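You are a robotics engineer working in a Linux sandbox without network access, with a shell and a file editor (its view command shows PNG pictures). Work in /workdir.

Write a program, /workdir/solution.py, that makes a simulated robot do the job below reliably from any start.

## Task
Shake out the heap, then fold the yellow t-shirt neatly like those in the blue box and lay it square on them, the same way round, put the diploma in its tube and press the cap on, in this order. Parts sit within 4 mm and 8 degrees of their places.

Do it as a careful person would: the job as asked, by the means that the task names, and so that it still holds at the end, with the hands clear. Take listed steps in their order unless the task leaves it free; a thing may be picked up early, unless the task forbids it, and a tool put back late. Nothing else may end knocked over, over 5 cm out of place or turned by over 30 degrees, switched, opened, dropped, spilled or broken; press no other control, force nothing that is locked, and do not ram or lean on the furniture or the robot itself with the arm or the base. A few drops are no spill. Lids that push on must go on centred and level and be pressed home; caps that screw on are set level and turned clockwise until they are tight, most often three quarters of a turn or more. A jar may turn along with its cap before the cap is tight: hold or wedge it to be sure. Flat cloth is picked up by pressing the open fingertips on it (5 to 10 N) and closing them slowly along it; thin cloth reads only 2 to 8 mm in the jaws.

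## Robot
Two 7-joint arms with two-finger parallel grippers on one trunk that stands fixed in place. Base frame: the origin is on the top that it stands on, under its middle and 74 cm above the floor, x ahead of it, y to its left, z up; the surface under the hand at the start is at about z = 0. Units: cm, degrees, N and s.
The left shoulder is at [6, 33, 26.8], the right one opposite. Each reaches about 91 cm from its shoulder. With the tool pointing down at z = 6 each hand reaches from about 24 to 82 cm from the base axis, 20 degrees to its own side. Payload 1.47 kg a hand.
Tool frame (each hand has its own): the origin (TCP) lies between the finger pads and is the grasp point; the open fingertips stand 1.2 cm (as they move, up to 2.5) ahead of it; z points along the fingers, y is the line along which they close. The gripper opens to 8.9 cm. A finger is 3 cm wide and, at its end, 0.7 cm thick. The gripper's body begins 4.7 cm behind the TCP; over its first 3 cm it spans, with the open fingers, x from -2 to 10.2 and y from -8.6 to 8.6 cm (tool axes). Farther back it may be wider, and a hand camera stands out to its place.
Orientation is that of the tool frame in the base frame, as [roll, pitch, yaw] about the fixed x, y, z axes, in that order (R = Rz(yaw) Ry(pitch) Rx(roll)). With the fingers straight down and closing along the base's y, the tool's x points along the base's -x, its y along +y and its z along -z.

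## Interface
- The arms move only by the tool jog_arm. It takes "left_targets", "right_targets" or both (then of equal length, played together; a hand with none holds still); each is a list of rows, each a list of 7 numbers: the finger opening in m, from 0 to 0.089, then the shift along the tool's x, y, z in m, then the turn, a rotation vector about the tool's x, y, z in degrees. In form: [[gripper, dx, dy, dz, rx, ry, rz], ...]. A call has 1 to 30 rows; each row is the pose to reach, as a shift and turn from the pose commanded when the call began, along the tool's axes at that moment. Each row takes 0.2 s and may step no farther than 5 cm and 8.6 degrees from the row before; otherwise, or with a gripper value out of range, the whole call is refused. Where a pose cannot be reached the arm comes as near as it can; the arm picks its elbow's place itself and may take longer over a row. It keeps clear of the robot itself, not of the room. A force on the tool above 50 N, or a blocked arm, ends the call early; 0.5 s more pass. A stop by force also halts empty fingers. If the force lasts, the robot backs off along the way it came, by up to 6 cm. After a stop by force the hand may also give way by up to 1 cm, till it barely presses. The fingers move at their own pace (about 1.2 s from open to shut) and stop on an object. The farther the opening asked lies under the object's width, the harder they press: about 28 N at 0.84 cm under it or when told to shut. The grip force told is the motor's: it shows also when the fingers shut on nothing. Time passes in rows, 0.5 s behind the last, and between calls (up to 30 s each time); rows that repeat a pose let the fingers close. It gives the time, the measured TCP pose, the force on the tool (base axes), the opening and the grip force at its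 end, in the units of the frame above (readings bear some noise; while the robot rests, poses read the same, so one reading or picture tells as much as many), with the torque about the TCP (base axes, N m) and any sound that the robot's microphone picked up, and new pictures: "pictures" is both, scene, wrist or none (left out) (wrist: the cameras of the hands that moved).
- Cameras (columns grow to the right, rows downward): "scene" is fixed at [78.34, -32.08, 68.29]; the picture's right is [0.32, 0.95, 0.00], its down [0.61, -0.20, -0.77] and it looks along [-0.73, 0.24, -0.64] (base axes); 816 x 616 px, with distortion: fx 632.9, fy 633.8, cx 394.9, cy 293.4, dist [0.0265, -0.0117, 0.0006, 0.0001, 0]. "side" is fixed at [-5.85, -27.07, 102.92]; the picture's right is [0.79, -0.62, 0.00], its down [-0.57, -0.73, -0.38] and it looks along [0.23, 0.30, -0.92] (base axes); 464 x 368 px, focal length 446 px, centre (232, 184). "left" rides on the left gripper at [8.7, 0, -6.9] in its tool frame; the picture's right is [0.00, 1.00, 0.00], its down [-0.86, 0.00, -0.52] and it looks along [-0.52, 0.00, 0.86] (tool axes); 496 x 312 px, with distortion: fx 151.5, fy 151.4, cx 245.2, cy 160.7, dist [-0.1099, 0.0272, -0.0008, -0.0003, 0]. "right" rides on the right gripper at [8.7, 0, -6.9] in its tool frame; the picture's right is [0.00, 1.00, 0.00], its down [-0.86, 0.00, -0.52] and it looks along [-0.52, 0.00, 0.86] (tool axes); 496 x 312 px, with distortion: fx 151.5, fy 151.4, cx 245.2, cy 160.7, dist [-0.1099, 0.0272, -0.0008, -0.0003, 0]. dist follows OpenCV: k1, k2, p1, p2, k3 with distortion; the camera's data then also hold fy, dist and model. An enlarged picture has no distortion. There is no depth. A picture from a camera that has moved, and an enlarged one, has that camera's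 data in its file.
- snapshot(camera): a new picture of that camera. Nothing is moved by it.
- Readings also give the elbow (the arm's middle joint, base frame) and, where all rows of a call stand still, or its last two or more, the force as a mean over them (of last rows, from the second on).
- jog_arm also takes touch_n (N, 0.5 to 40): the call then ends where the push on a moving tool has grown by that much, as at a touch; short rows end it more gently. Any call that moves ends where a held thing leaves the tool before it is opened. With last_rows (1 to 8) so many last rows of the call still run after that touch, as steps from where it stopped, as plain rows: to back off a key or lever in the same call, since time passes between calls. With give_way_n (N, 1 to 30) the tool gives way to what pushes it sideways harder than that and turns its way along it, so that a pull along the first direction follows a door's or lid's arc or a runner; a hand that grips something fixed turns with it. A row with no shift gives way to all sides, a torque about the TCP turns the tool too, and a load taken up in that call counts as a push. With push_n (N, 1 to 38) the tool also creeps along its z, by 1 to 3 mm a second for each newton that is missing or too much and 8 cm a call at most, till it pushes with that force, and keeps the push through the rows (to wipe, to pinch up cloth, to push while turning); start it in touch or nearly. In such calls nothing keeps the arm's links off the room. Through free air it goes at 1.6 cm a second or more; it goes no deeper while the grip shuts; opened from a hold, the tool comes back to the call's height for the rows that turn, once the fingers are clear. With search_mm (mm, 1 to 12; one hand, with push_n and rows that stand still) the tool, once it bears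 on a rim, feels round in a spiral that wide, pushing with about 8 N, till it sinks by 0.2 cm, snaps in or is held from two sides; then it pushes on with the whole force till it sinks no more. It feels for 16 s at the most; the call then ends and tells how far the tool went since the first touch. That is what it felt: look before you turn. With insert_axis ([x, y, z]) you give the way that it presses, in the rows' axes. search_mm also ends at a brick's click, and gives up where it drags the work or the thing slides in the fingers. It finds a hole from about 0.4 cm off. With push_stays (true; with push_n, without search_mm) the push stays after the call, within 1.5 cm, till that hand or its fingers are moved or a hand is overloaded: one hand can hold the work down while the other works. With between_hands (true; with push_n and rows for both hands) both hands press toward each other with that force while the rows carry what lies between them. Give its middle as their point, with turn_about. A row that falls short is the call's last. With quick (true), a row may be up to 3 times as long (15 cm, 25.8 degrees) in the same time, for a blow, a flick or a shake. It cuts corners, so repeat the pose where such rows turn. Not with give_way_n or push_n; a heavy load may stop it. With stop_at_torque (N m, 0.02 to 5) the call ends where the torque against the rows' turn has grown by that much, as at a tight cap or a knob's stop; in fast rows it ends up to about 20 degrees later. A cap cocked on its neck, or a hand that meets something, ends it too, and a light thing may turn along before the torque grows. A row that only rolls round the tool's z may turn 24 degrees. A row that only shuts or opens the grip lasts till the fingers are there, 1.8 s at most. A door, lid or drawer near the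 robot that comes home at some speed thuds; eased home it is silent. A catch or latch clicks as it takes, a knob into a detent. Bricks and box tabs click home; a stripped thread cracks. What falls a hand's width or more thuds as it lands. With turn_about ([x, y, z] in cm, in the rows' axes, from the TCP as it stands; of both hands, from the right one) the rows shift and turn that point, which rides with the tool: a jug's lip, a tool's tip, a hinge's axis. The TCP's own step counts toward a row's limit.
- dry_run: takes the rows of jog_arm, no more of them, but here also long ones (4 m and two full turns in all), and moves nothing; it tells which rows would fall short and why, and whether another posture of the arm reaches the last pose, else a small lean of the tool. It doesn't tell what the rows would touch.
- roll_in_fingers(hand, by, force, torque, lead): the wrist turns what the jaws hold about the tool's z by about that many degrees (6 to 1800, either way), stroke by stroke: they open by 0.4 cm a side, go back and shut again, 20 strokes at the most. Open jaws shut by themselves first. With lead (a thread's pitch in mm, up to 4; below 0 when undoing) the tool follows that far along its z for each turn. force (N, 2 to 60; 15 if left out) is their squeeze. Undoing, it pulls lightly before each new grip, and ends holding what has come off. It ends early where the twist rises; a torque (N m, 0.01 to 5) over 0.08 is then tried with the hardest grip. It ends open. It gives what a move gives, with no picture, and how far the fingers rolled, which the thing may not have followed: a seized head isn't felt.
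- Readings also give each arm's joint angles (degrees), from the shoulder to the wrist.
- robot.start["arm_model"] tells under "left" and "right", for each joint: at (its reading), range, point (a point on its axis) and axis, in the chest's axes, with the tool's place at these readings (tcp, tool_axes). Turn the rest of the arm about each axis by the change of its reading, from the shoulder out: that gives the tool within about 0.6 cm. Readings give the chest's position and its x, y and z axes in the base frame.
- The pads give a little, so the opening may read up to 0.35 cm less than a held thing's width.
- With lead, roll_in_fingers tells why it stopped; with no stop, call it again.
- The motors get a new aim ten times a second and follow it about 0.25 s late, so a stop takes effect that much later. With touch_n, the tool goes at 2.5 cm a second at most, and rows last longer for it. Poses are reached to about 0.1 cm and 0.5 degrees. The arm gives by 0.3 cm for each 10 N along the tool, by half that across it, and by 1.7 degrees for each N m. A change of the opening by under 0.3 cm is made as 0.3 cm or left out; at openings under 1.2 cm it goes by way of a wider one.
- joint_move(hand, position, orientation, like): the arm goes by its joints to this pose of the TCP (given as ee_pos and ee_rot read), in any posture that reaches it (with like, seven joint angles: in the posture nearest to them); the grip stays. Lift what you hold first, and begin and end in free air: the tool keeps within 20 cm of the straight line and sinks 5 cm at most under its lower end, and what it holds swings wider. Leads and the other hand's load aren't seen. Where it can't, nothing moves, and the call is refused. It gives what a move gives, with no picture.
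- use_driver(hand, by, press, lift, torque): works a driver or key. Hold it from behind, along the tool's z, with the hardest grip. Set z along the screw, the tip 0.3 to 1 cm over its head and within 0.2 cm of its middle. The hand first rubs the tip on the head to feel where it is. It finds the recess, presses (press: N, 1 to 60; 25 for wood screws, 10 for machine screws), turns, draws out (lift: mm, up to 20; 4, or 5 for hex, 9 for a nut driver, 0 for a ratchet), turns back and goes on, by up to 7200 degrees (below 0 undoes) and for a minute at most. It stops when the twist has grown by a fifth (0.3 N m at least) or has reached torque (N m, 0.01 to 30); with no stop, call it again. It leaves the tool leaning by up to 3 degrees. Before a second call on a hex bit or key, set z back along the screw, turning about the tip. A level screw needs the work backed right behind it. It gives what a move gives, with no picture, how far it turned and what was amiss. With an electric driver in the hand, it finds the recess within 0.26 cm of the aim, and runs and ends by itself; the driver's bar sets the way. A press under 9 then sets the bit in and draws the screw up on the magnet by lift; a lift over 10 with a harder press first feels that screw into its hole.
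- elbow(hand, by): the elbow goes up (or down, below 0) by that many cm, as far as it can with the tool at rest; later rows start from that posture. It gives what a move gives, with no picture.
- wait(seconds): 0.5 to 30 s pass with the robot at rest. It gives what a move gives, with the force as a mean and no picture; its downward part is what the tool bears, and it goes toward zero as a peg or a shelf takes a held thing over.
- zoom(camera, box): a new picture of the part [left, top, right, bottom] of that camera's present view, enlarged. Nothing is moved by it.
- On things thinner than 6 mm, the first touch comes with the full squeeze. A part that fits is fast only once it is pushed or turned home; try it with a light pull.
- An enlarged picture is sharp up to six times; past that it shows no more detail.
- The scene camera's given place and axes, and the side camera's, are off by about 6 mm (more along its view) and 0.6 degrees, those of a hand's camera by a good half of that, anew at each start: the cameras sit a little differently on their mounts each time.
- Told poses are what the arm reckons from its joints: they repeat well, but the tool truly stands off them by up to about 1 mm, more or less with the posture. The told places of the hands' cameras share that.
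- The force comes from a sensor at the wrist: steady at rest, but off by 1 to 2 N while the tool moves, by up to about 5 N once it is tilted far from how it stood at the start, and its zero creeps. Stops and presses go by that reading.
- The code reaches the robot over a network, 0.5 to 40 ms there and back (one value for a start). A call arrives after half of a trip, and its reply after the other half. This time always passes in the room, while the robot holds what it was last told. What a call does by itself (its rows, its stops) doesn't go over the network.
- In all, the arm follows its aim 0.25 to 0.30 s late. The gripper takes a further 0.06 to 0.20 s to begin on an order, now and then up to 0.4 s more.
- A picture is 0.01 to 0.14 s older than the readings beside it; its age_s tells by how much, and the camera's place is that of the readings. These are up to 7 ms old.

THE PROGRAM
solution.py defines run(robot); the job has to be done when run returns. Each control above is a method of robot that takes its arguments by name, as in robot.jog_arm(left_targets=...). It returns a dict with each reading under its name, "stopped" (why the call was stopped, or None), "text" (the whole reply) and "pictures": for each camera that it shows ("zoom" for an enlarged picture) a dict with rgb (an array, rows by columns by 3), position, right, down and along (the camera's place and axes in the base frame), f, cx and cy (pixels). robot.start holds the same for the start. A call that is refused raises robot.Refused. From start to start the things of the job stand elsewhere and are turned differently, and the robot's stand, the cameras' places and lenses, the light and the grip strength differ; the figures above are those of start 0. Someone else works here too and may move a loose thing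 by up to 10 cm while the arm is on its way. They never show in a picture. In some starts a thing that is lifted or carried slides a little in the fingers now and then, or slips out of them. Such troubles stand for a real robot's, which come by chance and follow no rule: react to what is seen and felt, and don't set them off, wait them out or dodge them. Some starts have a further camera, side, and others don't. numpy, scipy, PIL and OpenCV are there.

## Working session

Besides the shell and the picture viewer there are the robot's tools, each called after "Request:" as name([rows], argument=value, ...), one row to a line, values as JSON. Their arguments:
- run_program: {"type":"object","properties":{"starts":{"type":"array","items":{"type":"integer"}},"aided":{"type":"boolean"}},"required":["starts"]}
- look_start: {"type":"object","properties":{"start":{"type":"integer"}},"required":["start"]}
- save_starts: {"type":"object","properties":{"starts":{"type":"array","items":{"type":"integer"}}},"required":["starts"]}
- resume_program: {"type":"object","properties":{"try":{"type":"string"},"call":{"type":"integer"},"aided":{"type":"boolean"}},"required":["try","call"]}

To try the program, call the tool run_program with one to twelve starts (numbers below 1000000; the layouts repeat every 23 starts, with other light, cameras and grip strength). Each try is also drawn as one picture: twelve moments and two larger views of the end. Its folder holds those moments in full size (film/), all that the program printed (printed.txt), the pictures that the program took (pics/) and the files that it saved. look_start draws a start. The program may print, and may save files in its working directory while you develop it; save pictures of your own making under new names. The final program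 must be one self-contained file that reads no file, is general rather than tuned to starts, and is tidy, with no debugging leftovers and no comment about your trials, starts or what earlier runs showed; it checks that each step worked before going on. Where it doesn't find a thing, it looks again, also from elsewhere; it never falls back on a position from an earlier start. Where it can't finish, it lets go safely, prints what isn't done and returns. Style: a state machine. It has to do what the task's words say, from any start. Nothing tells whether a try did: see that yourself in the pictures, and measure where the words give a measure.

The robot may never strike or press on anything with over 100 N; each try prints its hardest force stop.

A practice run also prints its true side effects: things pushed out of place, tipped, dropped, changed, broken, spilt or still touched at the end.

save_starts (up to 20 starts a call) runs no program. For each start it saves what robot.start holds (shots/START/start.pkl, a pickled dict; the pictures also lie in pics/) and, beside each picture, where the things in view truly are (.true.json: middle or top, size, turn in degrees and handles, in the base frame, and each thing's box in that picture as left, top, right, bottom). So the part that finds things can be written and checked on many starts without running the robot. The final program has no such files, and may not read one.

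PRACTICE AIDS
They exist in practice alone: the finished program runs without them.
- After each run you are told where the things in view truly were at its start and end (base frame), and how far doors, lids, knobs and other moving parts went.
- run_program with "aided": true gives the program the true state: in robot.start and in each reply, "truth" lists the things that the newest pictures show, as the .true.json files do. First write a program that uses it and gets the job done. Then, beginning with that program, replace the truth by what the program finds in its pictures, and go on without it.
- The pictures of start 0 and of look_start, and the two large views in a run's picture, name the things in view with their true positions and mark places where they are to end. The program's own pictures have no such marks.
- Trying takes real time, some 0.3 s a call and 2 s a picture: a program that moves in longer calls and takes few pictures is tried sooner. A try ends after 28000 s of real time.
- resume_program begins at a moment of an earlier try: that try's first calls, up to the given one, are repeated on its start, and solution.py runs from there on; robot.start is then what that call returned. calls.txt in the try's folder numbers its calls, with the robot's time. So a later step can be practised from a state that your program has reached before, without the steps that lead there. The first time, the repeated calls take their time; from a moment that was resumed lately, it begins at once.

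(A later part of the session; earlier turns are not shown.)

```bash
cd /workdir && ls && cmp solution.py src/final_025.txt && echo same; for f in a_motion b_hands c_see c_shirt d_job; do awk -v f=$f 'length>120 && !/# DEV/ {print f":"NR": "length": "$0}' src/$f.py; done; cat mkclean.py
```

```text
big.py
carve.py
crop.py
dv.py
fake.py
fake2.py
fr.py
ft.sh
last.py
log.txt
meas.py
mk.sh
mkclean.py
mont.py
nk.py
nk2.py
o.py
ov.py
pics
res.py
runs
seq.py
shots
show.py
sk.py
sm.py
solution.py
src
st.sh
start0
sub.py
t.py
t2.py
t3.py
t4.py
t5.py
t6.py
t7.py
t8.py
t_c.py
t_drop.py
t_face.py
t_front.py
t_h.py
t_hem.py
t_map.py
t_out.py
t_rec.py
t_rev.py
t_sp.py
t_st.py
t_tb.py
t_tube.py
tab.py
tr.py
v
same
b_hands:64: 127:     return 1 + int(max(max((norm(d[:3]) + 0.045 * norm(d[4:6])) / shift, (abs(d[3]) + norm(d[4:6])) / angle) for d in changes))
b_hands:105: 123:         twist = -arm.mirror * np.degrees(branch.q[6]) - wrap(azimuth(goal.tip - arm.base) - azimuth(before[:3] - arm.base))
b_hands:106: 128:         sides = [before[3] + wrap(twist + side - before[3]) - twist for side in goal.sides] or [branch.way[-1].side + goal.spin]
b_hands:121: 122:             return [[replace(b, way=b.way + b.way[-1:], balls=arm.balls(b.q[None], b.way[-1].pose[6]))] for b in branches]
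b_hands:125: 124:             for lift, q, extra in [(False, branch.q, goal.poise * sag), (True, raised, 2.0)][:1 + (goal.poise * sag > 1.2)]:
b_hands:183: 130:                 now[h], slant = goal.poses(np.broadcast_to(first[..., 3:6], turns.shape) if goal.steady else turns, point.pose[6])
b_hands:193: 122:         return poses, np.hstack([np.maximum(0, 2.8 - margins) + 2 * np.maximum(0, 1.8 - margins), *costs]), margins.min(1)
b_hands:205: 128:             steps = [np.linalg.solve(slopes @ slopes.T + damping * unit, slopes @ errors[0]) for damping in 4.0 ** np.arange(7)]
b_hands:212: 133:         return [{h: replace(point, pose=new[h][best]) for h, point in points.items()} for points, new in zip(way, poses)], room[best]
b_hands:246: 125:             rise = {h: Goal(at(tip + inward * (tip[0] > -6) * (MIDDLE - tip), 13), max(5, self.opening[h]), play=20, drift=3,
b_hands:266: 126:                 via[h] = Goal(at(place, max(place[2], 21)), sides=goal.sides if dice.random() < 0.5 else (), play=60, drift=6)
b_hands:353: 134:             self.follow([{h: Waypoint(np.r_[pose[:6], self.opening[h]], 0) for h, pose in row.items()} for row in rows[::2][::-1]], 3)
c_shirt:54: 126:             top = np.where(np.abs(across - middle - spots[:, None]) < 0.2, up, 0).max(1) + np.interp(np.abs(spots), *NECKLINE)
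c_shirt:69: 134:         if abs(length - LENGTH + 0.5) > 3.5 or abs(aside + 0.5) > 2 or abs(up + STAR_DROP) > 3 or abs(wrap(spine.angle - angle)) > 15:
c_shirt:106: 127:         return min((misfit + doubt * (abs(wrap(end.angle - expected)) > 30 + 5 * doubt), end.angle) for end, _, misfit in ends)
c_shirt:118: 130:         return [Grip(frame(across, self.reach(frame, across) - 1.1), frame.angle, 3.4) for across in (inset - half, half - inset)]
c_shirt:180: 128:     bare = chart.morph(chart.yellow & ~ink(chart, cloth, 0.12), cv2.MORPH_ERODE, 1.5) & (np.abs(x) < 8) & (np.abs(y + 10) < 4.5)
d_job:13: 130: # The least opening that the jaws show with one layer of cloth pinched, with both of a hem, of the body, and with a side under it.
d_job:99: 130:             return find_lying_diploma(Chart(self.look(at(place, 42), reach, (20, 60, -20)), self.white, at(place, 1.5), reach, 8))
d_job:101: 131:         rough = next(filter(None, (seen_from(self.found[TUBE][:2] + shift, 24) for shift in [(0, -10), (-18, -8), (0, 14)])), None)
d_job:111: 130:                                   for route in self.hands.routes_to({"right": Goal(above + rise * UP, OPEN, (side,), give=0)}, 2))
d_job:197: 121:             self.hands.play({h: [pose * np.r_[[1] * 6, share] + np.r_[0.7 * UP, 0, 0, 0, 0] for share in (0, 0, 1, 1, 1)]
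d_job:215: 122:             return [{h: Goal(at(grip.spot + 0.25 * (site(6, -2) - middle), 16), 0, play=40) for h, grip in grips.items()},
d_job:217: 129:                     pair(site(6, -3, height), site.angle, half, spin=spin / 2, play=40), *later(heading(site.angle - spin - 90))]
d_job:236: 121:         return [{h: replace(goal, tip=goal.tip + far * heading(outward[h]) + rise * UP, opening=opening, spin=0, drift=1)
d_job:250: 132:         return self.hands.move(*({"right": Waypoint(np.r_[place, self.hands.pose("right")[3:]], 0)} for place in places), **options)
d_job:260: 122:         """Holds at the ends of the lying diploma that tip it upright; the other end may rest on the rim of its socket."""
d_job:273: 121:             goals = [Goal(grip.tip, steady=True), Goal(at(grip.tip, place[2]), thing.width - thing.squeeze, steady=True),
d_job:275: 122:             return ([*route, *({"right": goal} for goal in goals)] for route in self.hands.routes_to({"right": above}, 4))
d_job:353: 123:             pairs = [sorted(grips, key=lambda grip: -grip.spot @ site.up) for grips in shirt.far_grips(self.let_go_at)[:4]]
d_job:357: 134:         path = [(5.5, hang + 10, 0.98), (7, hang + 4, 0.96), (4.8, hang - 2.5, 0.95), (-0.5, hang - 8, 0.92), (-8.5, hang - 19, 0.82)]
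d_job:369: 123:         """Lets a shirt that has slipped from one hand hang from the other, and lays it out down to its farthest corner."""
d_job:374: 127:                         for up, z, tilt in [(-5, 42, 5), (-22, 53, 35), (-16, 45, 25), (0, 27, 0), (19, 7, -15), (24, 2, -20)]]
d_job:385: 121:         pairs = [sorted(shirt.end_grips(self.hem_toward, inset), key=lambda grip: -grip.spot @ heading(site.angle - off))
d_job:390: 128:             path = [(0, 45, 0), (8, 46, 0), (22.5, 45, 20), (21, 40.5, 20), (14, 35, 20), (0, 22, 15), (-13, 7, 0), (-19, 1, 0)]
d_job:419: 130:                          tilt=tilt * heading(outward), drift=0.7) for h, (across, up) in spots.items()} for back, z, tilt in path]
d_job:448: 139:             (hang + drag, hang + 3, 57), (hang + drag, hang, 54), (hang / 2 + 0.7 * drag, hang / 2 + 0.8, 50), (4, 4.8, 47), (0, 1.3, 44)]]
d_job:484: 136:         if max(overhang, *abs(size - self.pile_size)) < 2.5 and abs(frame.angle - self.pile.angle) < 8 and frame.local(top.star)[1] < 0:
d_job:491: 125:         above = {"right": Goal(edge(0, overhang + 2.6, PILE_TOP + 7), 4.0, (edge.angle, edge.angle + 180), play=10, give=15)}
d_job:517: 124:             holds = self.tipping_holds([Frame(end(0, length / 2 - below), end.angle) for end in (lying, lying.turned(180))])
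s=open('src/head.txt').read()+''.join(open(f'src/{n}.py').read() for n in('a_motion','b_hands','c_see','c_shirt','d_job'))
s=''.join(l for l in s.splitlines(True) if not l.rstrip().endswith('# DEV')).replace('f"EXC {name}','f"{name}')
open('solution.py','w').write(s);compile(s,'solution.py','exec');print(s.count('\n'),'lines',len(s),'bytes')
```

```bash
cd /workdir && wc solution.py && sed -n 1,420p solution.py
```

```text
 1562 10401 83392 solution.py
"""Shakes out and folds the yellow t-shirt, lays it on the pile, puts the diploma in its tube and caps the tube.

The job is a state machine (see Job and STATES):

    survey -> assess <-> shake_out, draw_out, spread, fold_far_side, fold_near_side
              assess  -> measure_pile -> stack -> check_stack <-> pat_in
                         check_stack -> check_tube <-> insert_diploma
                         check_tube -> put_cap_on <-> press_cap, check_cap

Places are in the base frame, lengths in cm, angles in degrees and forces in N.
"""
import collections
import itertools
from dataclasses import dataclass, replace

import cv2
import numpy as np
from scipy import ndimage
from scipy.spatial.transform import Rotation

HANDS = ("left", "right")
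OPEN = 8.9
FINGERTIP = 2.4
UP = np.array([0.0, 0.0, 1.0])
CAMERA_IN_TOOL = np.array([8.7, 0.0, -6.9])


class Trouble(Exception):
    """A step did not go as planned."""


# ---------------------------------------------------------------- geometry

def heading(degrees):
    a = np.radians(degrees)
    return np.array([np.cos(a), np.sin(a), 0.0])


def azimuth(v):
    return float(np.degrees(np.arctan2(v[1], v[0])))


def wrap(degrees):
    return (degrees + 180.0) % 360.0 - 180.0


def at(p, z):
    return np.array([p[0], p[1], z], float)


def norm(v):
    return float(np.linalg.norm(v))


def turn(axis, degrees):
    return Rotation.from_rotvec(np.radians(degrees) * np.asarray(axis, float)).as_matrix()


def lean(toward, degrees):
    """The rotation that tips an upright hand's body toward a compass direction."""
    return turn(heading(toward + 90.0), degrees)


def upright(camera_side):
    """Fingers straight down, with the hand's camera toward a compass direction."""
    return turn(UP, camera_side) @ np.diag([1.0, -1.0, -1.0])


def frames(poses):
    """TCP places and tool axes of poses (fingertip x, y, z, camera side, lean x, lean y, opening)."""
    tilt = Rotation.from_rotvec(np.c_[-poses[:, 5], poses[:, 4], np.zeros(len(poses))], degrees=True)
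    R = (tilt * Rotation.from_rotvec(np.outer(poses[:, 3], UP), degrees=True)).as_matrix() * [1, -1, -1]
    return poses[:, :3] - FINGERTIP * R[:, :, 2], R


def other(hand):
    return HANDS[hand == "left"]


@dataclass
class Frame:
    """A place on the table with a direction, up, which on a shirt points from the hem to the collar."""
    origin: np.ndarray
    angle: float

    @property
    def up(self):
        return heading(self.angle)

    @property
    def across(self):
        return heading(self.angle - 90)

    def __call__(self, across, up, z=0.0):
        return at(self.origin, z) + np.multiply.outer(across, self.across) + np.multiply.outer(up, self.up)

    def local(self, points):
        return (points - self.origin) @ self.across, (points - self.origin) @ self.up

    def turned(self, degrees):
        return Frame(self.origin, wrap(self.angle + degrees))


# ---------------------------------------------------------------- arm model

# Balls that cover the right arm standing straight up: joint, place from the shoulder, radius.
ARM_BALLS = np.array([
    (0, 0, 0, 0, 5.5), (0, 0, 0, -8, 5), (0, 0, 0, -15, 5), (0, 0, 0, -22, 5.3),
    (1, 0, 8, 0, 5.5), (1, 0, 8, 7, 5), (1, 0, 5, 13, 5), (1, 0, 0, 16, 5),
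    (2, 0, -1, 22, 5), (2, 5.2, -7, 29.3, 5.2), (3, 5.2, 0.5, 29.3, 5.4),
    (3, 0, 0, 35, 5), (3, -2.5, 0, 41, 4.6), (3, -2.5, 0, 46, 4.6), (4, -2.5, -1, 51, 4.6),
    (4, -2.5, -6, 57, 4), (4, -2.5, -6, 63.5, 4.2), (5, -2.5, 0, 63.5, 4.2),
    (5, -10.1, 0, 63, 4.8), (5, -10.1, 0, 68, 4.2), (5, -10.1, 0, 73, 4.2)])
# Balls that cover the hand, in tool axes: place, radius, and how each follows the opening.
HAND_BALLS = np.array([
    (0, 2.3, -6.3, 3.6, 0), (0, -2.3, -6.3, 3.6, 0), (0, 1.9, -11, 4.1, 0), (0, -1.9, -11, 4.1, 0),
    (0, 0, -16.5, 5.3, 0), (9.2, 0, -7.8, 2.4, 0), (5.5, 0, -10, 1.8, 0), (-3.6, 0, -10, 2.9, 0),
    (0, 3.8, -4.7, 2.0, 0.33), (0, -3.8, -4.7, 2.0, -0.33), (0, 0.8, -1.5, 1.7, 0.5), (0, -0.8, -1.5, 1.7, -0.5)])
RADII = np.r_[ARM_BALLS[:, 4], HAND_BALLS[:, 3]]
ROOT, WRIST = slice(0, 8), slice(15, None)
# The robot's own camera post.
POST = np.array([(0, 0, 3, 4.8), (3.5, 0, 10.5, 3.2), (-2, 0, 10.5, 3.5), (-7, 0, 11, 4), (-12, 0, 78, 9)]
                + [(2.5 - 0.26 * z, 0, z, 2.6) for z in range(15, 70, 4)], float)
# The arms keep out of these boxes (low corner, high corner) beyond the table's left edge.
KEEP_OUT = np.array([[(-99, 43, -99), (23, 99, 32)], [(-99, 45, -99), (-7.5, 99, 60)],
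                     [(-99, 45, -99), (23, 99, 42)], [(-99, 53, -99), (23, 99, 60)]], float)


def jacobian(tcp, points, axes):
    return np.concatenate([np.cross(axes, tcp[:, None] - points) / 30, axes], 2)


class Arm:
    """Kinematics of one arm; every method works on a batch of postures (radians)."""

    def __init__(self, start, hand):
        model = start["arm_model"][hand]
        origin, axes = np.array(start["chest position"]), np.array(start["chest axes"])
        self.limits = np.radians(model["range"])
        self.points = np.array(model["point"]) @ axes + origin
        self.axes = np.array(model["axis"]) @ axes
        self.axes /= np.linalg.norm(self.axes, axis=1, keepdims=True)
        self.tcp = np.array(model["tcp"]) @ axes + origin
        self.tool = (np.array(model["tool_axes"]) @ axes).T
        self.tcp, self.tool, self.points, self.axes = (v[0] for v in self.forward(-np.radians([model["at"]]))[:4])
        self.base = self.points[0]
        self.mirror = np.sign(self.axes[0, 2])

    def forward(self, q):
        """Tool place and axes, joint points and axes, and each link's turn and shift."""
        K = np.cross(np.eye(3), self.axes[:, None])
        steps = np.eye(3) + np.sin(q)[..., None, None] * K + (1 - np.cos(q))[..., None, None] * (K @ K)
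        R, t = np.eye(3)[None], np.zeros((len(q), 3))
        points, turns, shifts = [], [], []
        for i in range(7):
            points.append(R @ self.points[i] + t)
            R = R @ steps[:, i]
            t = points[-1] - R @ self.points[i]
            turns.append(R)
            shifts.append(t)
        turns = np.stack(turns, 1)
        axes = np.einsum("njab,jb->nja", turns, self.axes)
        return R @ self.tcp + t, R @ self.tool, np.stack(points, 1), axes, turns, np.stack(shifts, 1)

    def follow(self, q, p, R, rounds=2):
        """The postures that jogging from q to the poses ends in, and by how much they miss (cm)."""
        for i in range(rounds + 1):
            tcp, tool, points, axes = self.forward(q)[:4]
            error = np.c_[(p - tcp) / 30, Rotation.from_matrix(R @ tool.transpose(0, 2, 1)).as_rotvec()]
            if i == rounds:
                return q, 30 * np.linalg.norm(error, axis=1)
            J = jacobian(tcp, points, axes)
            dq = (J @ np.linalg.solve(J.transpose(0, 2, 1) @ J + 3e-4 * np.eye(6), error[..., None]))[..., 0]
            dq *= 0.4 / np.maximum(0.4, np.abs(dq).max(1, keepdims=True))
            q = np.clip(q + dq, self.limits[:, 0] + 0.05, self.limits[:, 1] - 0.05)

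    def plain(self, p, R):
        """Postures with the elbow up for the poses, and by how much they miss (cm)."""
        wrist = p - 25 * R[:, :, 2] - self.base
        bearing = np.arctan2(wrist[:, 1], wrist[:, 0])
        side = R[:, :, 0] + R[:, :, 2] * R[:, 2:, 0] / (1.001 - R[:, 2:, 2])
        q = np.tile(np.radians([0.0, 0, 0, 110, 0, 70, 0]), (len(p), 1))
        q[:, 0] = self.mirror * bearing
        q[:, 6] = self.mirror * np.radians(wrap(np.degrees(bearing - np.arctan2(side[:, 1], side[:, 0]))))
        return self.follow(q, p, R, rounds=9)

    def elbow_up(self, q):
        """The postures after their elbows have gone up with the tool at rest, and how far they rose."""
        p, R, before = self.forward(q)[:3]
        for _ in range(8):
            tcp, _, points, axes = self.forward(q)[:4]
            free = np.linalg.svd(jacobian(tcp, points, axes))[0][:, :, -1]
            slope = (np.cross(axes[:, :3], points[:, 3:4] - points[:, :3])[..., 2] * free[:, :3]).sum(1, keepdims=True)
            if np.abs(slope).max() < 2:
                break
            q = self.follow(q + np.sign(slope) * np.clip(0.12 * (np.abs(slope) - 1.5), 0, 0.22) * free, p, R, 1)[0]
        return q, points[:, 3, 2] - before[:, 3, 2]

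    def sweep(self, q, first, last, steps, things):
        """Jogs between poses: the end postures and, for each step, the arm's balls and its margins (cm)."""
        balls, margins = [], []
        stride = np.linalg.norm((last - first) * [4, 4, 4, 0.4, 1.7, 1.7, 0], axis=1) / steps + 3
        for share in np.arange(1, steps + 1) / steps:
            before, (q, miss) = q, self.follow(q, *frames(first + share * (last - first)))
            swing = np.degrees(np.abs(q - before)[:, :4].max(1)) / stride
            balls.append(self.balls(q, last[0, 6]).astype(np.float32))
            margins.append(np.c_[clearance(balls[-1], things), 3.3 - 3 * miss, 4.5 - 2 * swing, self.spare(q) / 6])
        return q, np.stack(balls, 1), np.stack(margins, 1)

    def spare(self, q):
        """How many degrees the postures stay from the joints' limits and from a stretched elbow."""
        margins = np.degrees(np.abs(q[..., None] - self.limits)).min(2)
        margins[:, 3] = np.minimum(np.degrees(q[:, 3]) - 35, margins[:, 3] + 7)
        return margins.min(1)

    def balls(self, q, opening):
        tcp, tool, _, _, turns, shifts = self.forward(q)
        joint = ARM_BALLS[:, 0].astype(int)
        rest = self.base + ARM_BALLS[:, 1:4] * [1, self.mirror, 1]
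        hand = HAND_BALLS[:, :3] + np.outer(HAND_BALLS[:, 4], [0, opening, 0])
        return np.concatenate([np.einsum("njab,jb->nja", turns[:, joint], rest) + shifts[:, joint],
                               np.einsum("nab,jb->nja", tool, hand) + tcp[:, None]], 1)


def gaps(a, ra, b, rb):
    """The least gap between two sets of balls, for each member of the batch."""
    square = (a * a).sum(-1)[..., None] + (b * b).sum(-1)[..., None, :] - 2 * a @ np.swapaxes(b, -1, -2)
    return (np.sqrt(np.maximum(square, 0)) - ra[:, None] - rb).min((-1, -2))


def clearance(balls, things):
    """How far an arm stays from the post, the given things, the keep-out boxes, the table and itself."""
    moving, radii = balls[..., 4:, :], RADII[4:]
    fixed = np.r_[POST, things]
    outside = np.maximum(KEEP_OUT[:, 0] - moving[..., None, :], moving[..., None, :] - KEEP_OUT[:, 1])
    return np.c_[gaps(moving, radii, fixed[:, :3], fixed[:, 3]),
                 (np.linalg.norm(np.maximum(outside, 0), axis=-1).min(-1) - radii).min(-1),
                 (moving[..., :-2, 2] - radii[:-2]).min(-1) + 1.5,
                 gaps(balls[..., WRIST, :], RADII[WRIST], balls[..., ROOT, :], RADII[ROOT])]


# ---------------------------------------------------------------- moving the hands

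@dataclass
class Goal:
    """Where the lowest point of the fingertips is to go, and how freely the hand may stand there."""
    tip: np.ndarray
    opening: float = None
    sides: tuple = ()       # compass directions that the hand's camera side may take
    spin: float = 0.0       # without sides: the turn since the goal before
    play: float = 0.0       # how far the hand may be turned off that
    tilt: tuple = (0, 0)    # the wished lean of the hand's body
    give: float = 36.0      # how far the lean may differ from that
    level: float = 0.0      # how much it matters that both fingertips are equally high
    square: bool = False    # the hand may lean only in ways that keep them so
    poise: float = 0.8      # how much it matters that the elbow is up
    drift: float = 0.0      # how far the hands of this leg may shift together
    steady: bool = False    # the hand keeps the turn and lean that it has

    def poses(self, turns, opening):
        """The poses for camera sides and leans, and how much the fingertips' slant counts against each."""
        poses = np.c_[np.tile(self.tip, (len(turns), 1)), turns, np.full(len(turns), opening)]
        if self.square:
            sides = np.c_[np.cos(np.radians(poses[:, 3])), np.sin(np.radians(poses[:, 3]))]
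            poses[:, 4:6] = sides * (sides * poses[:, 4:6]).sum(1, keepdims=True)
        R = frames(poses)[1]
        poses[:, 2] += np.abs(R[:, 2, :2]) @ [1.5, opening / 2 + 0.6]
        return poses, 10 * self.level * R[:, 2, 1]


@dataclass
class Waypoint:
    pose: np.ndarray
    side: float
    elbow_first: bool = False


@dataclass
class Branch:
    """One hand's way so far in a search."""
    q: np.ndarray
    way: list
    cost: float = 0.0
    room: float = 99.0
    balls: np.ndarray = None


# The gap between the right arm's foot and the camera post, by which that hand gets behind the robot.
GATE = np.array([4.0, -14.0, 33.0])
# Where both arms have the most room.
MIDDLE = np.array([27.0, 0.0, 28.0])
LEANS = np.array([(0, 0)] + [r * heading(a)[:2] for r in (0.45, 1.0) for a in range(0, 360, 45)])


def pair(middle, direction, half, **freedom):
    """A leg for both hands, the left one in a direction from their middle."""
    return {h: Goal(middle + s * half * heading(direction), **freedom) for h, s in zip(HANDS, (1, -1))}


def row_count(changes, shift, angle):
    """How many rows some changes of pose take, at so many cm and degrees a row."""
    return 1 + int(max(max((norm(d[:3]) + 0.045 * norm(d[4:6])) / shift, (abs(d[3]) + norm(d[4:6])) / angle) for d in changes))


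def crowding(room):
    return 2 * np.maximum(0, 3 - room) ** 2 + 60 * np.maximum(0, 1 - room)


class Hands:
    """Plans and plays the motions of both hands and keeps the newest readings."""

    def __init__(self, robot):
        self.robot = robot
        self.last = robot.start
        self.arms = {hand: Arm(robot.start, hand) for hand in HANDS}
        self.opening = {hand: min(OPEN, self.width(hand)) for hand in HANDS}
        self.side = dict.fromkeys(HANDS, 0.0)
        self.things = np.zeros((0, 4))
        self.trail = []

    def width(self, hand):
        return self.last[hand + "_width"]

    def joints(self, hand):
        return np.radians(self.last[hand + "_joint angles"])

    def frame(self, hand):
        return (np.array(self.last[hand + "_ee_pos"], float),
                Rotation.from_euler("xyz", self.last[hand + "_ee_rot"], degrees=True).as_matrix())

    def pose(self, hand):
        p, R = self.frame(hand)
        toward, angle = azimuth(-R[:, 2]), np.degrees(np.arctan2(norm(R[:2, 2]), -R[2, 2]))
        side = self.side[hand] + wrap(azimuth(lean(toward, -angle) @ R[:, 0]) - self.side[hand])
        return np.r_[p + FINGERTIP * R[:, 2], side, angle * heading(toward)[:2], self.opening[hand]]

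    def tip(self, hand):
        return self.pose(hand)[:3]

    def choices(self, hand, branch, goal):
        """The poses that meet a goal, with the camera side that each stands for and its cost."""
        arm, before = self.arms[hand], branch.way[-1].pose
        twist = -arm.mirror * np.degrees(branch.q[6]) - wrap(azimuth(goal.tip - arm.base) - azimuth(before[:3] - arm.base))
        sides = [before[3] + wrap(twist + side - before[3]) - twist for side in goal.sides] or [branch.way[-1].side + goal.spin]
        opening = before[6] if goal.opening is None else goal.opening
        found = []
        for side, off in itertools.product(sides, (0, -0.5, 0.5, -1, 1) if goal.play else (0,)):
            yaw = side + off * goal.play
            for share in (LEANS if goal.give else LEANS[:1]) @ turn(UP, yaw)[:2, :2].T:
                found.append((yaw, *(goal.tilt[:2] + goal.give * share), side, 3 * off ** 2 + 4 * share @ share))
        found = np.array([(*before[3:6], branch.way[-1].side, 0)] if goal.steady else found)
        poses, slant = goal.poses(found[:, :3], opening)
        return poses, found[:, 3], found[:, 4] + (((poses - before)[:, 3:6] / [130, 45, 45]) ** 2).sum(1) + slant ** 2

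    def extend(self, hand, branches, goal, steps):
        """For each branch, its best few continuations to the goal, with the elbow as it is or raised first."""
        arm = self.arms[hand]
        if goal is None:
            return [[replace(b, way=b.way + b.way[-1:], balls=arm.balls(b.q[None], b.way[-1].pose[6]))] for b in branches]
        batches = []
        for i, (branch, raised, sag) in enumerate(zip(branches, *arm.elbow_up(np.array([b.q for b in branches])))):
            poses, sides, cost = self.choices(hand, branch, goal)
            for lift, q, extra in [(False, branch.q, goal.poise * sag), (True, raised, 2.0)][:1 + (goal.poise * sag > 1.2)]:
                batches.append((poses, sides, cost + extra,
                                *(np.repeat([v], len(poses), 0) for v in (i, lift, q, branch.way[-1].pose))))
        poses, sides, cost, parent, lift, q, first = map(np.concatenate, zip(*batches))
        q, balls, margins = arm.sweep(q, first, poses, steps, self.things)
        room = margins.min((1, 2))
        cost = cost + crowding(room)
        grown = []
        for i, b in enumerate(branches):
            best = [k for side in np.unique(sides[parent == i])
                    for k in sorted(np.flatnonzero((parent == i) & (sides == side)), key=cost.__getitem__)[:14]]
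            grown.append([Branch(q[k], b.way + [Waypoint(poses[k], sides[k], lift[k])], b.cost + cost[k],
                                 min(b.room, room[k]), balls[k]) for k in best])
        return grown

    def search(self, legs, least):
        """Rough waypoints through the legs ({hand: Goal} each), or None if all leave less than the least room."""
        beam = [(0.0, 99.0, *(Branch(self.joints(h), [Waypoint(self.pose(h), self.pose(h)[3])]) for h in HANDS))]
        for leg in legs:
            far = max(max(norm(leg[h].tip - b.way[-1].pose[:3]), abs(leg[h].spin) / 5, 30 * bool(leg[h].sides))
                      for h, b in zip(HANDS, beam[0][2:]) if h in leg)
            steps, grown = int(np.clip(far / 4 + 1, 3, 12)), []
            for i, hand in enumerate(HANDS):
                distinct = {id(state[2 + i]): state[2 + i] for state in beam}
                grown.append(dict(zip(distinct, self.extend(hand, list(distinct.values()), leg.get(hand), steps))))
            kinds = {}
            for shared, room, left, right in beam:
                lefts, rights = grown[0][id(left)], grown[1][id(right)]
                a, b = (np.array([branch.balls for branch in group], np.float32) for group in (lefts, rights))
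                apart = gaps(a[:, None], RADII, b[None], RADII).min(-1)
                for (i, j), cost in np.ndenumerate(shared + crowding(apart)):
                    state = cost, min(room, apart[i, j], lefts[i].room, rights[j].room), lefts[i], rights[j]
                    if state[1] > least:
                        kinds.setdefault(tuple(round(b.way[-1].side) for b in state[2:]), []).append(state)
            beam = [state for states in kinds.values()
                    for state in sorted(states, key=self.total)[:max(1, 6 // len(kinds))]]
            beam = sorted(beam, key=self.total)[:8]
            if not beam:
                return None
        return [{h: b.way[i + 1] for h, b in zip(HANDS, beam[0][2:]) if h in leg} for i, leg in enumerate(legs)]

    def rehearse(self, legs, way, changes):
        """Tries a batch of changes (per leg: a shift, then turn and lean of each hand): poses, shortfalls and room."""
        count = len(changes)
        q = {h: np.tile(self.joints(h), (count, 1)) for h in HANDS}
        now = {h: self.pose(h) for h in HANDS}
        balls = {h: self.arms[h].balls(q[h], now[h][6])[:, None] for h in HANDS}
        planned, poses, margins, costs = dict(now), [], [], []
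        for leg, points, change in zip(legs, way, changes.reshape(count, -1, 3, 3).swapaxes(0, 1)):
            balls = {h: b[:, -1:] for h, b in balls.items()}
            steps = row_count([point.pose - planned[h] for h, point in points.items()], 4, 14) + 1
            planned.update((h, point.pose) for h, point in points.items())
            for h, point in points.items():
                goal, first = leg[h], now[h]
                freedom = np.array([goal.play, goal.give, goal.give]) + 1e-9
                turns = point.pose[3:6] + freedom * change[:, 1 + HANDS.index(h)]
                now[h], slant = goal.poses(np.broadcast_to(first[..., 3:6], turns.shape) if goal.steady else turns, point.pose[6])
                now[h][:, :3] += goal.drift * change[:, 0] * [1, 1, 0.4]
```

```bash
cd /workdir && sed -n 421,830p solution.py
```

```text
                q[h] = self.arms[h].elbow_up(q[h])[0] if point.elbow_first else q[h]
                q[h], balls[h], margin = self.arms[h].sweep(q[h], first, now[h], steps, self.things)
                used = np.c_[change[:, 0], (now[h][:, 3:6] - [point.side, *goal.tilt[:2]]) / np.maximum(freedom, 1)]
                margins.append(margin.reshape(count, -1))
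                costs += [used * (1 + 0.5 * used ** 4), 0.5 * slant[:, None]]
            margins.append(gaps(balls["left"], RADII, balls["right"], RADII))
            poses.append({h: now[h] for h in points})
        margins = np.hstack(margins)
        return poses, np.hstack([np.maximum(0, 2.8 - margins) + 2 * np.maximum(0, 1.8 - margins), *costs]), margins.min(1)

    def ease(self, legs, way):
        """Works a tight way loose within its goals' freedom: the new waypoints and their room."""
        change = np.zeros(9 * len(legs))
        unit = np.eye(len(change))
        (poses, _, room), best = self.rehearse(legs, way, change[None]), 0
        for _ in range(8):
            if room[best] > 2:
                break
            errors = self.rehearse(legs, way, np.r_[[change], change + 0.03 * unit])[1]
            slopes = (errors[1:] - errors[0]) / 0.03
            steps = [np.linalg.solve(slopes @ slopes.T + damping * unit, slopes @ errors[0]) for damping in 4.0 ** np.arange(7)]
            poses, after, room = self.rehearse(legs, way, change - steps)
            best = np.linalg.norm(after, axis=1).argmin()
            change = change - steps[best]
            if norm(after[best]) > 0.96 * norm(errors[0]):
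                break
        return [{h: replace(point, pose=new[h][best]) for h, point in points.items()} for points, new in zip(way, poses)], room[best]

    def plan(self, routes):
        """Waypoints for the first of the routes (lists of legs) that has ample room, or else the roomiest."""
        best, room = None, 0.4
        for tried, legs in enumerate(routes):
            way = self.search(legs, room - 4)
            way, found = self.ease(legs, way) if way else (None, 0)
            if found > room:
                best, room = way, found
            if room > max(0.8, 1.7 - 0.2 * tried):
                break
        if best is None:
            raise Trouble("no clear way for the arms")
        return best

    def revise(self, legs, way):
        """The rest of a planned way, adapted to the postures that the arms have truly come to."""
        way, room = self.ease(legs, way)
        fresh = room < 1.5 and self.search(legs, room - 4)
        fresh, found = self.ease(legs, fresh) if fresh else (way, room)
        return fresh if found > room else way

    def ways_out(self, leg, inward):
        """The legs that take low hands up and a share of the way inward, and through the gate as a leg needs it."""
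        tips = {h: self.tip(h) for h in HANDS}
        if tips["left"][0] < -6 and tips["left"][1] < 6:
            legs = [{"left": Goal(np.array([tips["left"][0], GATE[1] - 4, 19]), play=40, tilt=(60, 0), give=22),
                     "right": Goal(at(tips["right"] + [-3, 3, 0], 24), play=20)},
                    {"left": Goal(GATE + [6, 0, -7], play=30, tilt=(50, 0), give=22)}]
        else:
            rise = {h: Goal(at(tip + inward * (tip[0] > -6) * (MIDDLE - tip), 13), max(5, self.opening[h]), play=20, drift=3,
                            tilt=0.5 * self.pose(h)[4:6] + 8 * heading(azimuth(tip - self.arms[h].base))[:2])
                    for h, tip in tips.items() if tip[2] < 9.5}
            legs = [rise] if rise else []
        if "right" in leg and (tips["right"][0] < -6) != (leg["right"].tip[0] < -6):
            legs.append({"right": Goal(GATE, sides=(100,), play=30)})
        return legs, {**tips, **{h: goal.tip for leg in legs for h, goal in leg.items()}}

    def routes_to(self, leg, count=10):
        """Routes through free air to a leg: up and straight there at first, then by ever wider detours."""
        start, tips = self.ways_out(leg, 0.2)
        yield [*start, leg]
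        if len(leg) == 2:
            yield from ([*start, *self.circling(tips, leg, early), leg] for early in (False, True))
        dice = np.random.default_rng(0)
        for width, inward in zip(np.linspace(6, 18, count - 1), itertools.cycle((0.2, 0, 0.4))):
            (start, tips), via = self.ways_out(leg, inward), {}
            for h, goal in leg.items():
                away = heading(azimuth(tips[h] - tips[other(h)]) + dice.uniform(-80, 80))
                place = tips[h] + dice.uniform(0, 1) * (goal.tip - tips[h]) + dice.uniform(0.3, 1) * width * away
                via[h] = Goal(at(place, max(place[2], 21)), sides=goal.sides if dice.random() < 0.5 else (), play=60, drift=6)
            yield [*start, via, leg]

    @staticmethod
    def circling(tips, leg, turn_early):
        """Legs on which the hands go round each other, well apart, to above a leg's goals."""
        ends = np.array([[tips[h] for h in HANDS], [leg[h].tip for h in HANDS]])
        first, last = (wrap(azimuth(left - right) - 90) + 90 for left, right in ends)
        legs = []
        for share in np.linspace(0.15, 0.85, 2 + int(abs(last - first) / 70)):
            middle = 0.6 * np.average(ends.mean(1), 0, [1 - share, share]) + 0.4 * MIDDLE
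            legs.append(pair(at(middle, max(middle[2], 24)), first + share * (last - first), 14, play=50, drift=8))
        for hand, goal in legs[0 if turn_early else -1].items():
            goal.sides = leg[hand].sides
        return legs

    @staticmethod
    def total(state):
        return state[0] + state[2].cost + state[3].cost

    def move(self, *legs, pace=4.5, **options):
        """Goes through waypoints and checks that the hands arrive; tells whether a touch ended it."""
        for way, tolerance in ((legs, 1.2), (legs[-1:], 2.0)):
            if self.follow(way, pace, **options):
                return True
            if all(norm(self.tip(h) - point.pose[:3]) < tolerance for h, point in legs[-1].items()):
                return False
        raise Trouble("a hand fell short of its goal")

    def follow(self, legs, pace, **options):
        """Jogs through waypoints, no faster than pace (cm a row)."""
        now = {hand: self.pose(hand) for hand in HANDS if any(hand in leg for leg in legs)}
        tracks = {hand: [] for hand in now}
        for leg in legs:
            for hand in (hand for hand in leg if leg[hand].elbow_first):
                if self.play(tracks, **options):
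                    return True
                tracks = {hand: [] for hand in now}
                self.last = self.robot.elbow(hand=hand, by=30)
            steps = {hand: (leg[hand].pose if hand in leg else pose) - pose for hand, pose in now.items()}
            rows = row_count(steps.values(), pace, 8.3)
            for hand, step in steps.items():
                tracks[hand] += [now[hand] + step * np.r_[[row / rows] * 6, 1] for row in range(1, rows + 1)]
                now[hand] = tracks[hand][-1]
        return self.play(tracks, **options)

    def go(self, *legs, **options):
        return self.move(*self.plan([legs]), **options)

    def play(self, tracks, **options):
        """Jogs through one pose a row; tells whether an asked-for touch ended it."""
        length = max(map(len, tracks.values()), default=0)
        most = 20 if length and any(np.ptp(np.array(track)[:, 3]) > 140 for track in tracks.values()) else 30
        for first in range(0, length, most):
            targets = {}
            for hand, track in tracks.items():
                poses = np.array(track[first:first + most])
                (p, R), (places, turns) = self.frame(hand), frames(poses)
                targets[hand + "_targets"] = np.c_[np.clip(poses[:, 6] / 100, 0, 0.089), (places - p) @ R / 100,
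                                                   Rotation.from_matrix(R.T @ turns).as_rotvec(degrees=True)].tolist()
                self.side[hand], self.opening[hand] = poses[-1, [3, 6]]
            self.last = self.robot.jog_arm(**targets, pictures="none", **options)
            rows = [{h: track[i] for h, track in tracks.items()} for i in range(first, min(length, first + most))]
            behind = [sum(norm(pose[:3] - self.tip(h)) for h, pose in row.items()) for row in rows]
            self.trail += rows[:np.argmin(behind) + 1]
            if self.last["stopped"]:
                if "as was asked" in self.last["stopped"] or "search_mm" in options:
                    return True
                raise Trouble(self.last["stopped"])
        return False

    def grip(self, hands, opening, after=0):
        """Sets the fingers with the hands at rest."""
        self.play({h: [np.r_[self.pose(h)[:6], opening]] * (1 + after) for h in hands})

    def rest(self):
        self.last = self.robot.wait(seconds=0.5)

    def holding(self):
        return [h for h in HANDS if self.width(h) > self.opening[h] + 0.14]

    def put_back(self, down_to=0.0):
        """Takes whatever is held back along the way that it came, to where it first reached a height."""
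        rows = list(itertools.dropwhile(lambda row: max(pose[2] for pose in row.values()) < down_to, self.trail))
        if rows and self.holding():
            self.follow([{h: Waypoint(np.r_[pose[:6], self.opening[h]], 0) for h, pose in row.items()} for row in rows[::2][::-1]], 3)
            del self.trail[[row is rows[0] for row in self.trail].index(True):]

    def open_up(self):
        """Opens the fingers and lifts low hands straight up."""
        self.play({h: [np.r_[self.pose(h)[:6], min(OPEN, self.width(h) + 2.5)]] for h in HANDS})
        low = {h: Waypoint(self.pose(h) + np.r_[5 * UP, 0, 0, 0, 0], 0) for h in HANDS if self.tip(h)[2] < 20}
        self.follow([low] if low else [], 2)

    def limber_up(self, left_place):
        """Takes both hands by their joints to free air in front, ending with the elbows up."""
        for hand, poses in (("left", [(*left_place, -30), (40, 14, 36, -60), (42, 24, 36, 0)]),
                            ("right", [(30, -20, 32, 30), (34, -30, 36, 90), (38, -26, 38, -60)])):
            if self.tip(hand)[2] > 20:
                any(self.repose(hand, np.r_[pose, 0, 0, OPEN]) for pose in poses)

    def settle(self, left_place):
        """Gives the arms their plain postures back, with the left hand at a place."""
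        for hand, pose in zip(HANDS, (np.r_[left_place, -30, 0, 0, OPEN], self.pose("right"))):
            if np.abs(self.arms[hand].plain(*frames(pose[None]))[0] - self.joints(hand))[0, :4].max() > 0.35:
                self.repose(hand, pose)

    def repose(self, hand, pose):
        """Goes by the joints to a pose, ending with the elbow up; tells whether the arm found a way."""
        p, R = frames(pose[None])
        try:
            self.last = self.robot.joint_move(
                hand=hand, position=p[0].tolist(), like=np.degrees(self.arms[hand].plain(p, R)[0][0]).tolist(),
                orientation=Rotation.from_matrix(R[0]).as_euler("xyz", degrees=True).tolist())
        except self.robot.Refused:
            return False
        if self.last["stopped"]:
            raise Trouble(self.last["stopped"])
        return True


# ---------------------------------------------------------------- pictures

def project(picture, points):
    """The pixels at which a picture shows points of the base frame."""
    x, y, z = ((points - picture["position"]) @ picture[axis] for axis in ("right", "down", "along"))
    x, y = x / np.maximum(z, 0.1), y / np.maximum(z, 0.1)
    k1, k2, p1, p2, k3 = np.zeros(5) if picture.get("dist") is None else picture["dist"]
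    r = x * x + y * y
    gain = 1 + r * (k1 + r * (k2 + r * k3))
    x, y = x * gain + 2 * p1 * x * y + p2 * (r + 2 * x * x), y * gain + p1 * (r + 2 * y * y) + 2 * p2 * x * y
    return np.stack([x * picture["f"] + picture["cx"], y * picture.get("fy", picture["f"]) + picture["cy"]], -1)


def table_colour(picture):
    """The colour of the table top, which fills most of a picture from above."""
    rgb = cv2.blur(picture["rgb"], (5, 5))[::4, ::4].reshape(-1, 3).astype(float)
    grey = rgb[rgb.min(1) > 0.65 * rgb.max(1)]
    return np.median(grey[grey.sum(1) > np.percentile(grey.sum(1), 35)], axis=0)


class Chart:
    """A picture redrawn as a map of a level plane, with the table's colour as white."""

    def __init__(self, picture, white, middle, reach, scale=5):
        self.camera, self.scale, self.z = np.array(picture["position"], float), scale, middle[2]
        self.origin = np.array(middle[:2]) - reach
        self.grid = self.place(np.moveaxis(np.indices((int(2 * reach * scale) + 1,) * 2), 0, -1))
        pixels = project(picture, self.grid).astype(np.float32)
        self.rgb = cv2.remap(cv2.GaussianBlur((picture["rgb"] / white).astype(np.float32), (0, 0), 0.8),
                             pixels, None, cv2.INTER_LINEAR, borderMode=cv2.BORDER_REPLICATE)
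        self.seen = ((pixels >= 0) & (pixels < picture["rgb"].shape[1::-1])).all(-1)
        r, g, b = np.moveaxis(self.rgb + 0.01, -1, 0)
        warm = self.seen & (g > 0.66 * r) & (r > 0.14)
        self.yellow = warm & (g < r) & (b / g < 0.9 * g / r - 0.14)
        self.brown = warm & (g < 0.85 * r) & (b < 0.76 * g) & ~self.yellow
        self.red = self.seen & (g < 0.62 * r) & (b > 0.6 * g) & (b < 0.75 * r) & (r > 0.25)
        self.blue = self.seen & (r < 0.7 * b) & (g < 0.9 * b) & (b > 0.1)
        self.pale = self.seen & (r > 0.25) & (r > 0.8 * b) & (b > 0.7 * r)
        self.green = self.seen & (g > 1.08 * r) & (g > 1.18 * b) & (g > 0.2)

    def place(self, index):
        xy = np.asarray(index) / self.scale + self.origin
        return np.concatenate([xy, np.full(xy.shape[:-1] + (1,), self.z)], -1)

    def index(self, points):
        return (np.asarray(points)[..., :2] - self.origin) * self.scale

    def sample(self, field, points):
        index = np.moveaxis(self.index(np.atleast_2d(points)), -1, 0)
        return ndimage.map_coordinates(field.astype(np.float32, copy=False), index, order=1, mode="nearest")

    def raised(self, points, z):
        """Where what is drawn at the points truly is, if it lies at height z."""
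        return self.camera + (points - self.camera) * (self.camera[2] - z) / (self.camera[2] - points[..., 2:])

    def area(self, mask):
        return mask.sum() / self.scale ** 2

    def morph(self, mask, operation, size):
        kernel = cv2.getStructuringElement(cv2.MORPH_ELLIPSE, (int(size * self.scale) | 1,) * 2)
        return cv2.morphologyEx(mask.astype(np.uint8), operation, kernel) > 0

    def blobs(self, mask, least):
        """The connected parts of a mask that cover at least so many square cm, largest first."""
        labels, _ = ndimage.label(mask)
        sizes = np.bincount(labels.ravel())[1:] / self.scale ** 2
        return [labels == i + 1 for i in np.argsort(-sizes) if sizes[i] >= least]

    def outside(self, mask):
        """For each cell, how far it lies outside the mask (below zero inside)."""
        inner, outer = (cv2.distanceTransform(m.astype(np.uint8), cv2.DIST_L2, 5) for m in (mask, ~mask))
        return (outer - inner + mask - 0.5) / self.scale

    def outline(self, mask):
        contours, _ = cv2.findContours(mask.astype(np.uint8), cv2.RETR_EXTERNAL, cv2.CHAIN_APPROX_NONE)
        return self.place(max(contours, key=len)[:, 0, ::-1])

    def cloth(self):
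        """The yellow garments in view, largest first."""
        mask = ndimage.binary_fill_holes(self.morph(self.morph(self.yellow, cv2.MORPH_OPEN, 0.6), cv2.MORPH_CLOSE, 1.0))
        return self.blobs(self.morph(mask, cv2.MORPH_OPEN, 1.0), 60)

    def rims(self, radius):
        """Centres of round edges of about a radius, clearest first; the side away from the camera counts most."""
        logs = cv2.GaussianBlur(np.log(self.rgb + 0.25), (0, 0), 0.04 * self.scale)
        gx, gy = (np.gradient(logs, axis=axis) for axis in (0, 1))
        strength = np.sqrt((gx * gx + gy * gy).sum(-1))
        weight = self.seen / (strength + 1e-6) / (strength + 0.08)
        cos, sin = weight * (gx * gx - gy * gy).sum(-1), weight * 2 * (gx * gy).sum(-1)
        span = int(1.3 * radius * self.scale)
        x, y = np.mgrid[-span:span + 1, -span:span + 1] / self.scale
        bearing = np.arctan2(y, x)
        far = 0.3 + (np.cos(bearing - np.radians(azimuth(self.grid.mean((0, 1)) - self.camera))) > -0.1)
        scores = []
        for size in radius * np.array([0.96, 1, 1.04]):
            ring = far * np.exp(-((np.hypot(x, y) - size) * self.scale) ** 2)
            ring = ring / ring.sum() * np.exp(2j * bearing)
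            scores.append(cv2.filter2D(cos, -1, ring.real) + cv2.filter2D(sin, -1, ring.imag))
        score = np.max(scores, axis=0)
        peaks = np.argwhere((score > 0.28) & (score == ndimage.maximum_filter(score, span)))
        return self.place(peaks[np.argsort(-score[tuple(peaks.T)])])

    def near(self, point, radius):
        return np.hypot(*np.moveaxis(self.grid[..., :2] - point[:2], -1, 0)) < radius


# ---------------------------------------------------------------- the round things

@dataclass(frozen=True)
class Round:
    name: str
    top: float
    rim: float
    width: float
    squeeze: float = 0.0


TUBE = Round("tube", 16.3, 1.87, 4.2)
DIPLOMA = Round("diploma", 15.4, 1.27, 2.7, 0.4)
CAP = Round("cap", 2.5, 2.15, 4.4, 1.0)
SOCKET_TOP = 4.6
# How far the top of a cap that is home stands above the tube's mouth.
CAP_RISE = 0.85


def find_round(chart, thing):
    """The centre of the thing's top in a chart of that height, or None."""
    for centre in chart.rims(thing.rim)[:12]:
        inside = chart.near(centre, 0.7 * thing.rim)
        colour = np.median(chart.rgb[inside], axis=0)
        if thing is TUBE:
            fits = colour[0] < 0.45 and 1.5 < chart.area(chart.blue & chart.near(centre, 7)) < 40
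        elif thing is DIPLOMA:
            rim = np.percentile(chart.rgb[chart.near(centre, 1.1 * thing.rim) & ~inside], 75, axis=0)
            fits = rim.min() > max(0.45, 0.62 * rim.max()) and 0.6 * colour.max() < colour.min() < 0.75 * rim.min()
        else:
            fits = chart.yellow[inside].mean() > 0.8 and chart.area(chart.yellow & chart.near(centre, 4)) < 27
        if fits:
            return centre
    return None


def find_lying_diploma(chart):
    """A frame at the ribbon of a diploma that lies flat, pointing along it, or None."""
    shade = np.log(chart.rgb + 0.25).mean(-1)
    across, along = np.meshgrid(np.arange(-2.4, 2.5, 0.3), np.r_[-6.5:-1:0.5, 1.5:7:0.5])
    rolls = [(0.08, None)]
    for ribbon in chart.blobs(chart.red, 1):
        middle = chart.grid[ribbon].mean(0)
        if chart.area(ribbon) < 6 and chart.pale[chart.near(middle, 3)].mean() > 0.25:
            for frame in (Frame(middle, angle) for angle in range(180)):
                rolls.append((norm(np.median(np.diff(chart.sample(shade, frame(across, along))), axis=0)), frame))
    return max(rolls, key=lambda roll: roll[0])[1]


# ---------------------------------------------------------------- the shirt

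# The shirt lying flat: half its width, its length, and how far its star lies below the collar's tips.
HALF_WIDTH, LENGTH, STAR_DROP = 15.9, 42.3, 14.4
# Its top edge: distances from the middle, and how far the edge lies below the collar's tips there.
NECKLINE = ([0, 3.3, 5.1, 6.3, 11], [1.3, 1.0, 0, 1.0, 2.9])
# The line of print above the star is wider than this, the one below it narrower.
CAPTION_WIDTH = 10.4
# Its seams are darker than the cloth beside them by more than this share, its weave by less.
SEAM_SHADE = 0.1


@dataclass
class Grip:
    """A spot for the fingertips, and the compass direction along which they close."""
    spot: np.ndarray
    outward: float
    opening: float = 4.0
    tilt: tuple = (0, 0)
    askew: float = 0.0
    play: float = 15.0
    square: bool = False
    camera_sides: tuple = (90, -90)


class Garment:
    """The silhouette of a shirt in a chart."""

    def __init__(self, chart, mask):
        self.chart, self.mask = chart, mask
        self.cells, self.edge = chart.grid[mask], chart.outline(mask)
        stars = chart.blobs(chart.red & mask, 3)
        self.star = chart.grid[stars[0]].mean(0) if stars else None
        self.openness = chart.area(mask) / (2 * HALF_WIDTH * LENGTH)
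        self.lies_open = self.openness > 0.8

    def reach(self, frame, across):
        """How far it reaches up a frame, within a finger's width of a line."""
        a, up = frame.local(self.edge)
        return np.median([up[np.abs(a - across - off) < 0.2].max(initial=-99) for off in (-1, 0, 1)])

    def sides(self, frame, up):
        """How far it reaches to the right and to the left of a frame's line."""
        return np.array([self.reach(frame.turned(-90 * s), -s * up) for s in (1, -1)])

    def collar(self, angle):
        """The middle between the collar's tips, where the top edge is most like the neckline."""
        frame, spots = Frame(self.star, angle), np.arange(-6.5, 6.6, 0.25)
        across, up = frame.local(self.edge)
        fits = []
        for middle in np.arange(-4, 4.1, 0.25):
            top = np.where(np.abs(across - middle - spots[:, None]) < 0.2, up, 0).max(1) + np.interp(np.abs(spots), *NECKLINE)
            line = np.polyfit(spots, top, 1)
            fits.append((np.std(top - np.polyval(line, spots)) + 0.015 * middle ** 2, middle, line[1]))
        return frame(*min(fits)[1:])

    def spine(self, angle):
```

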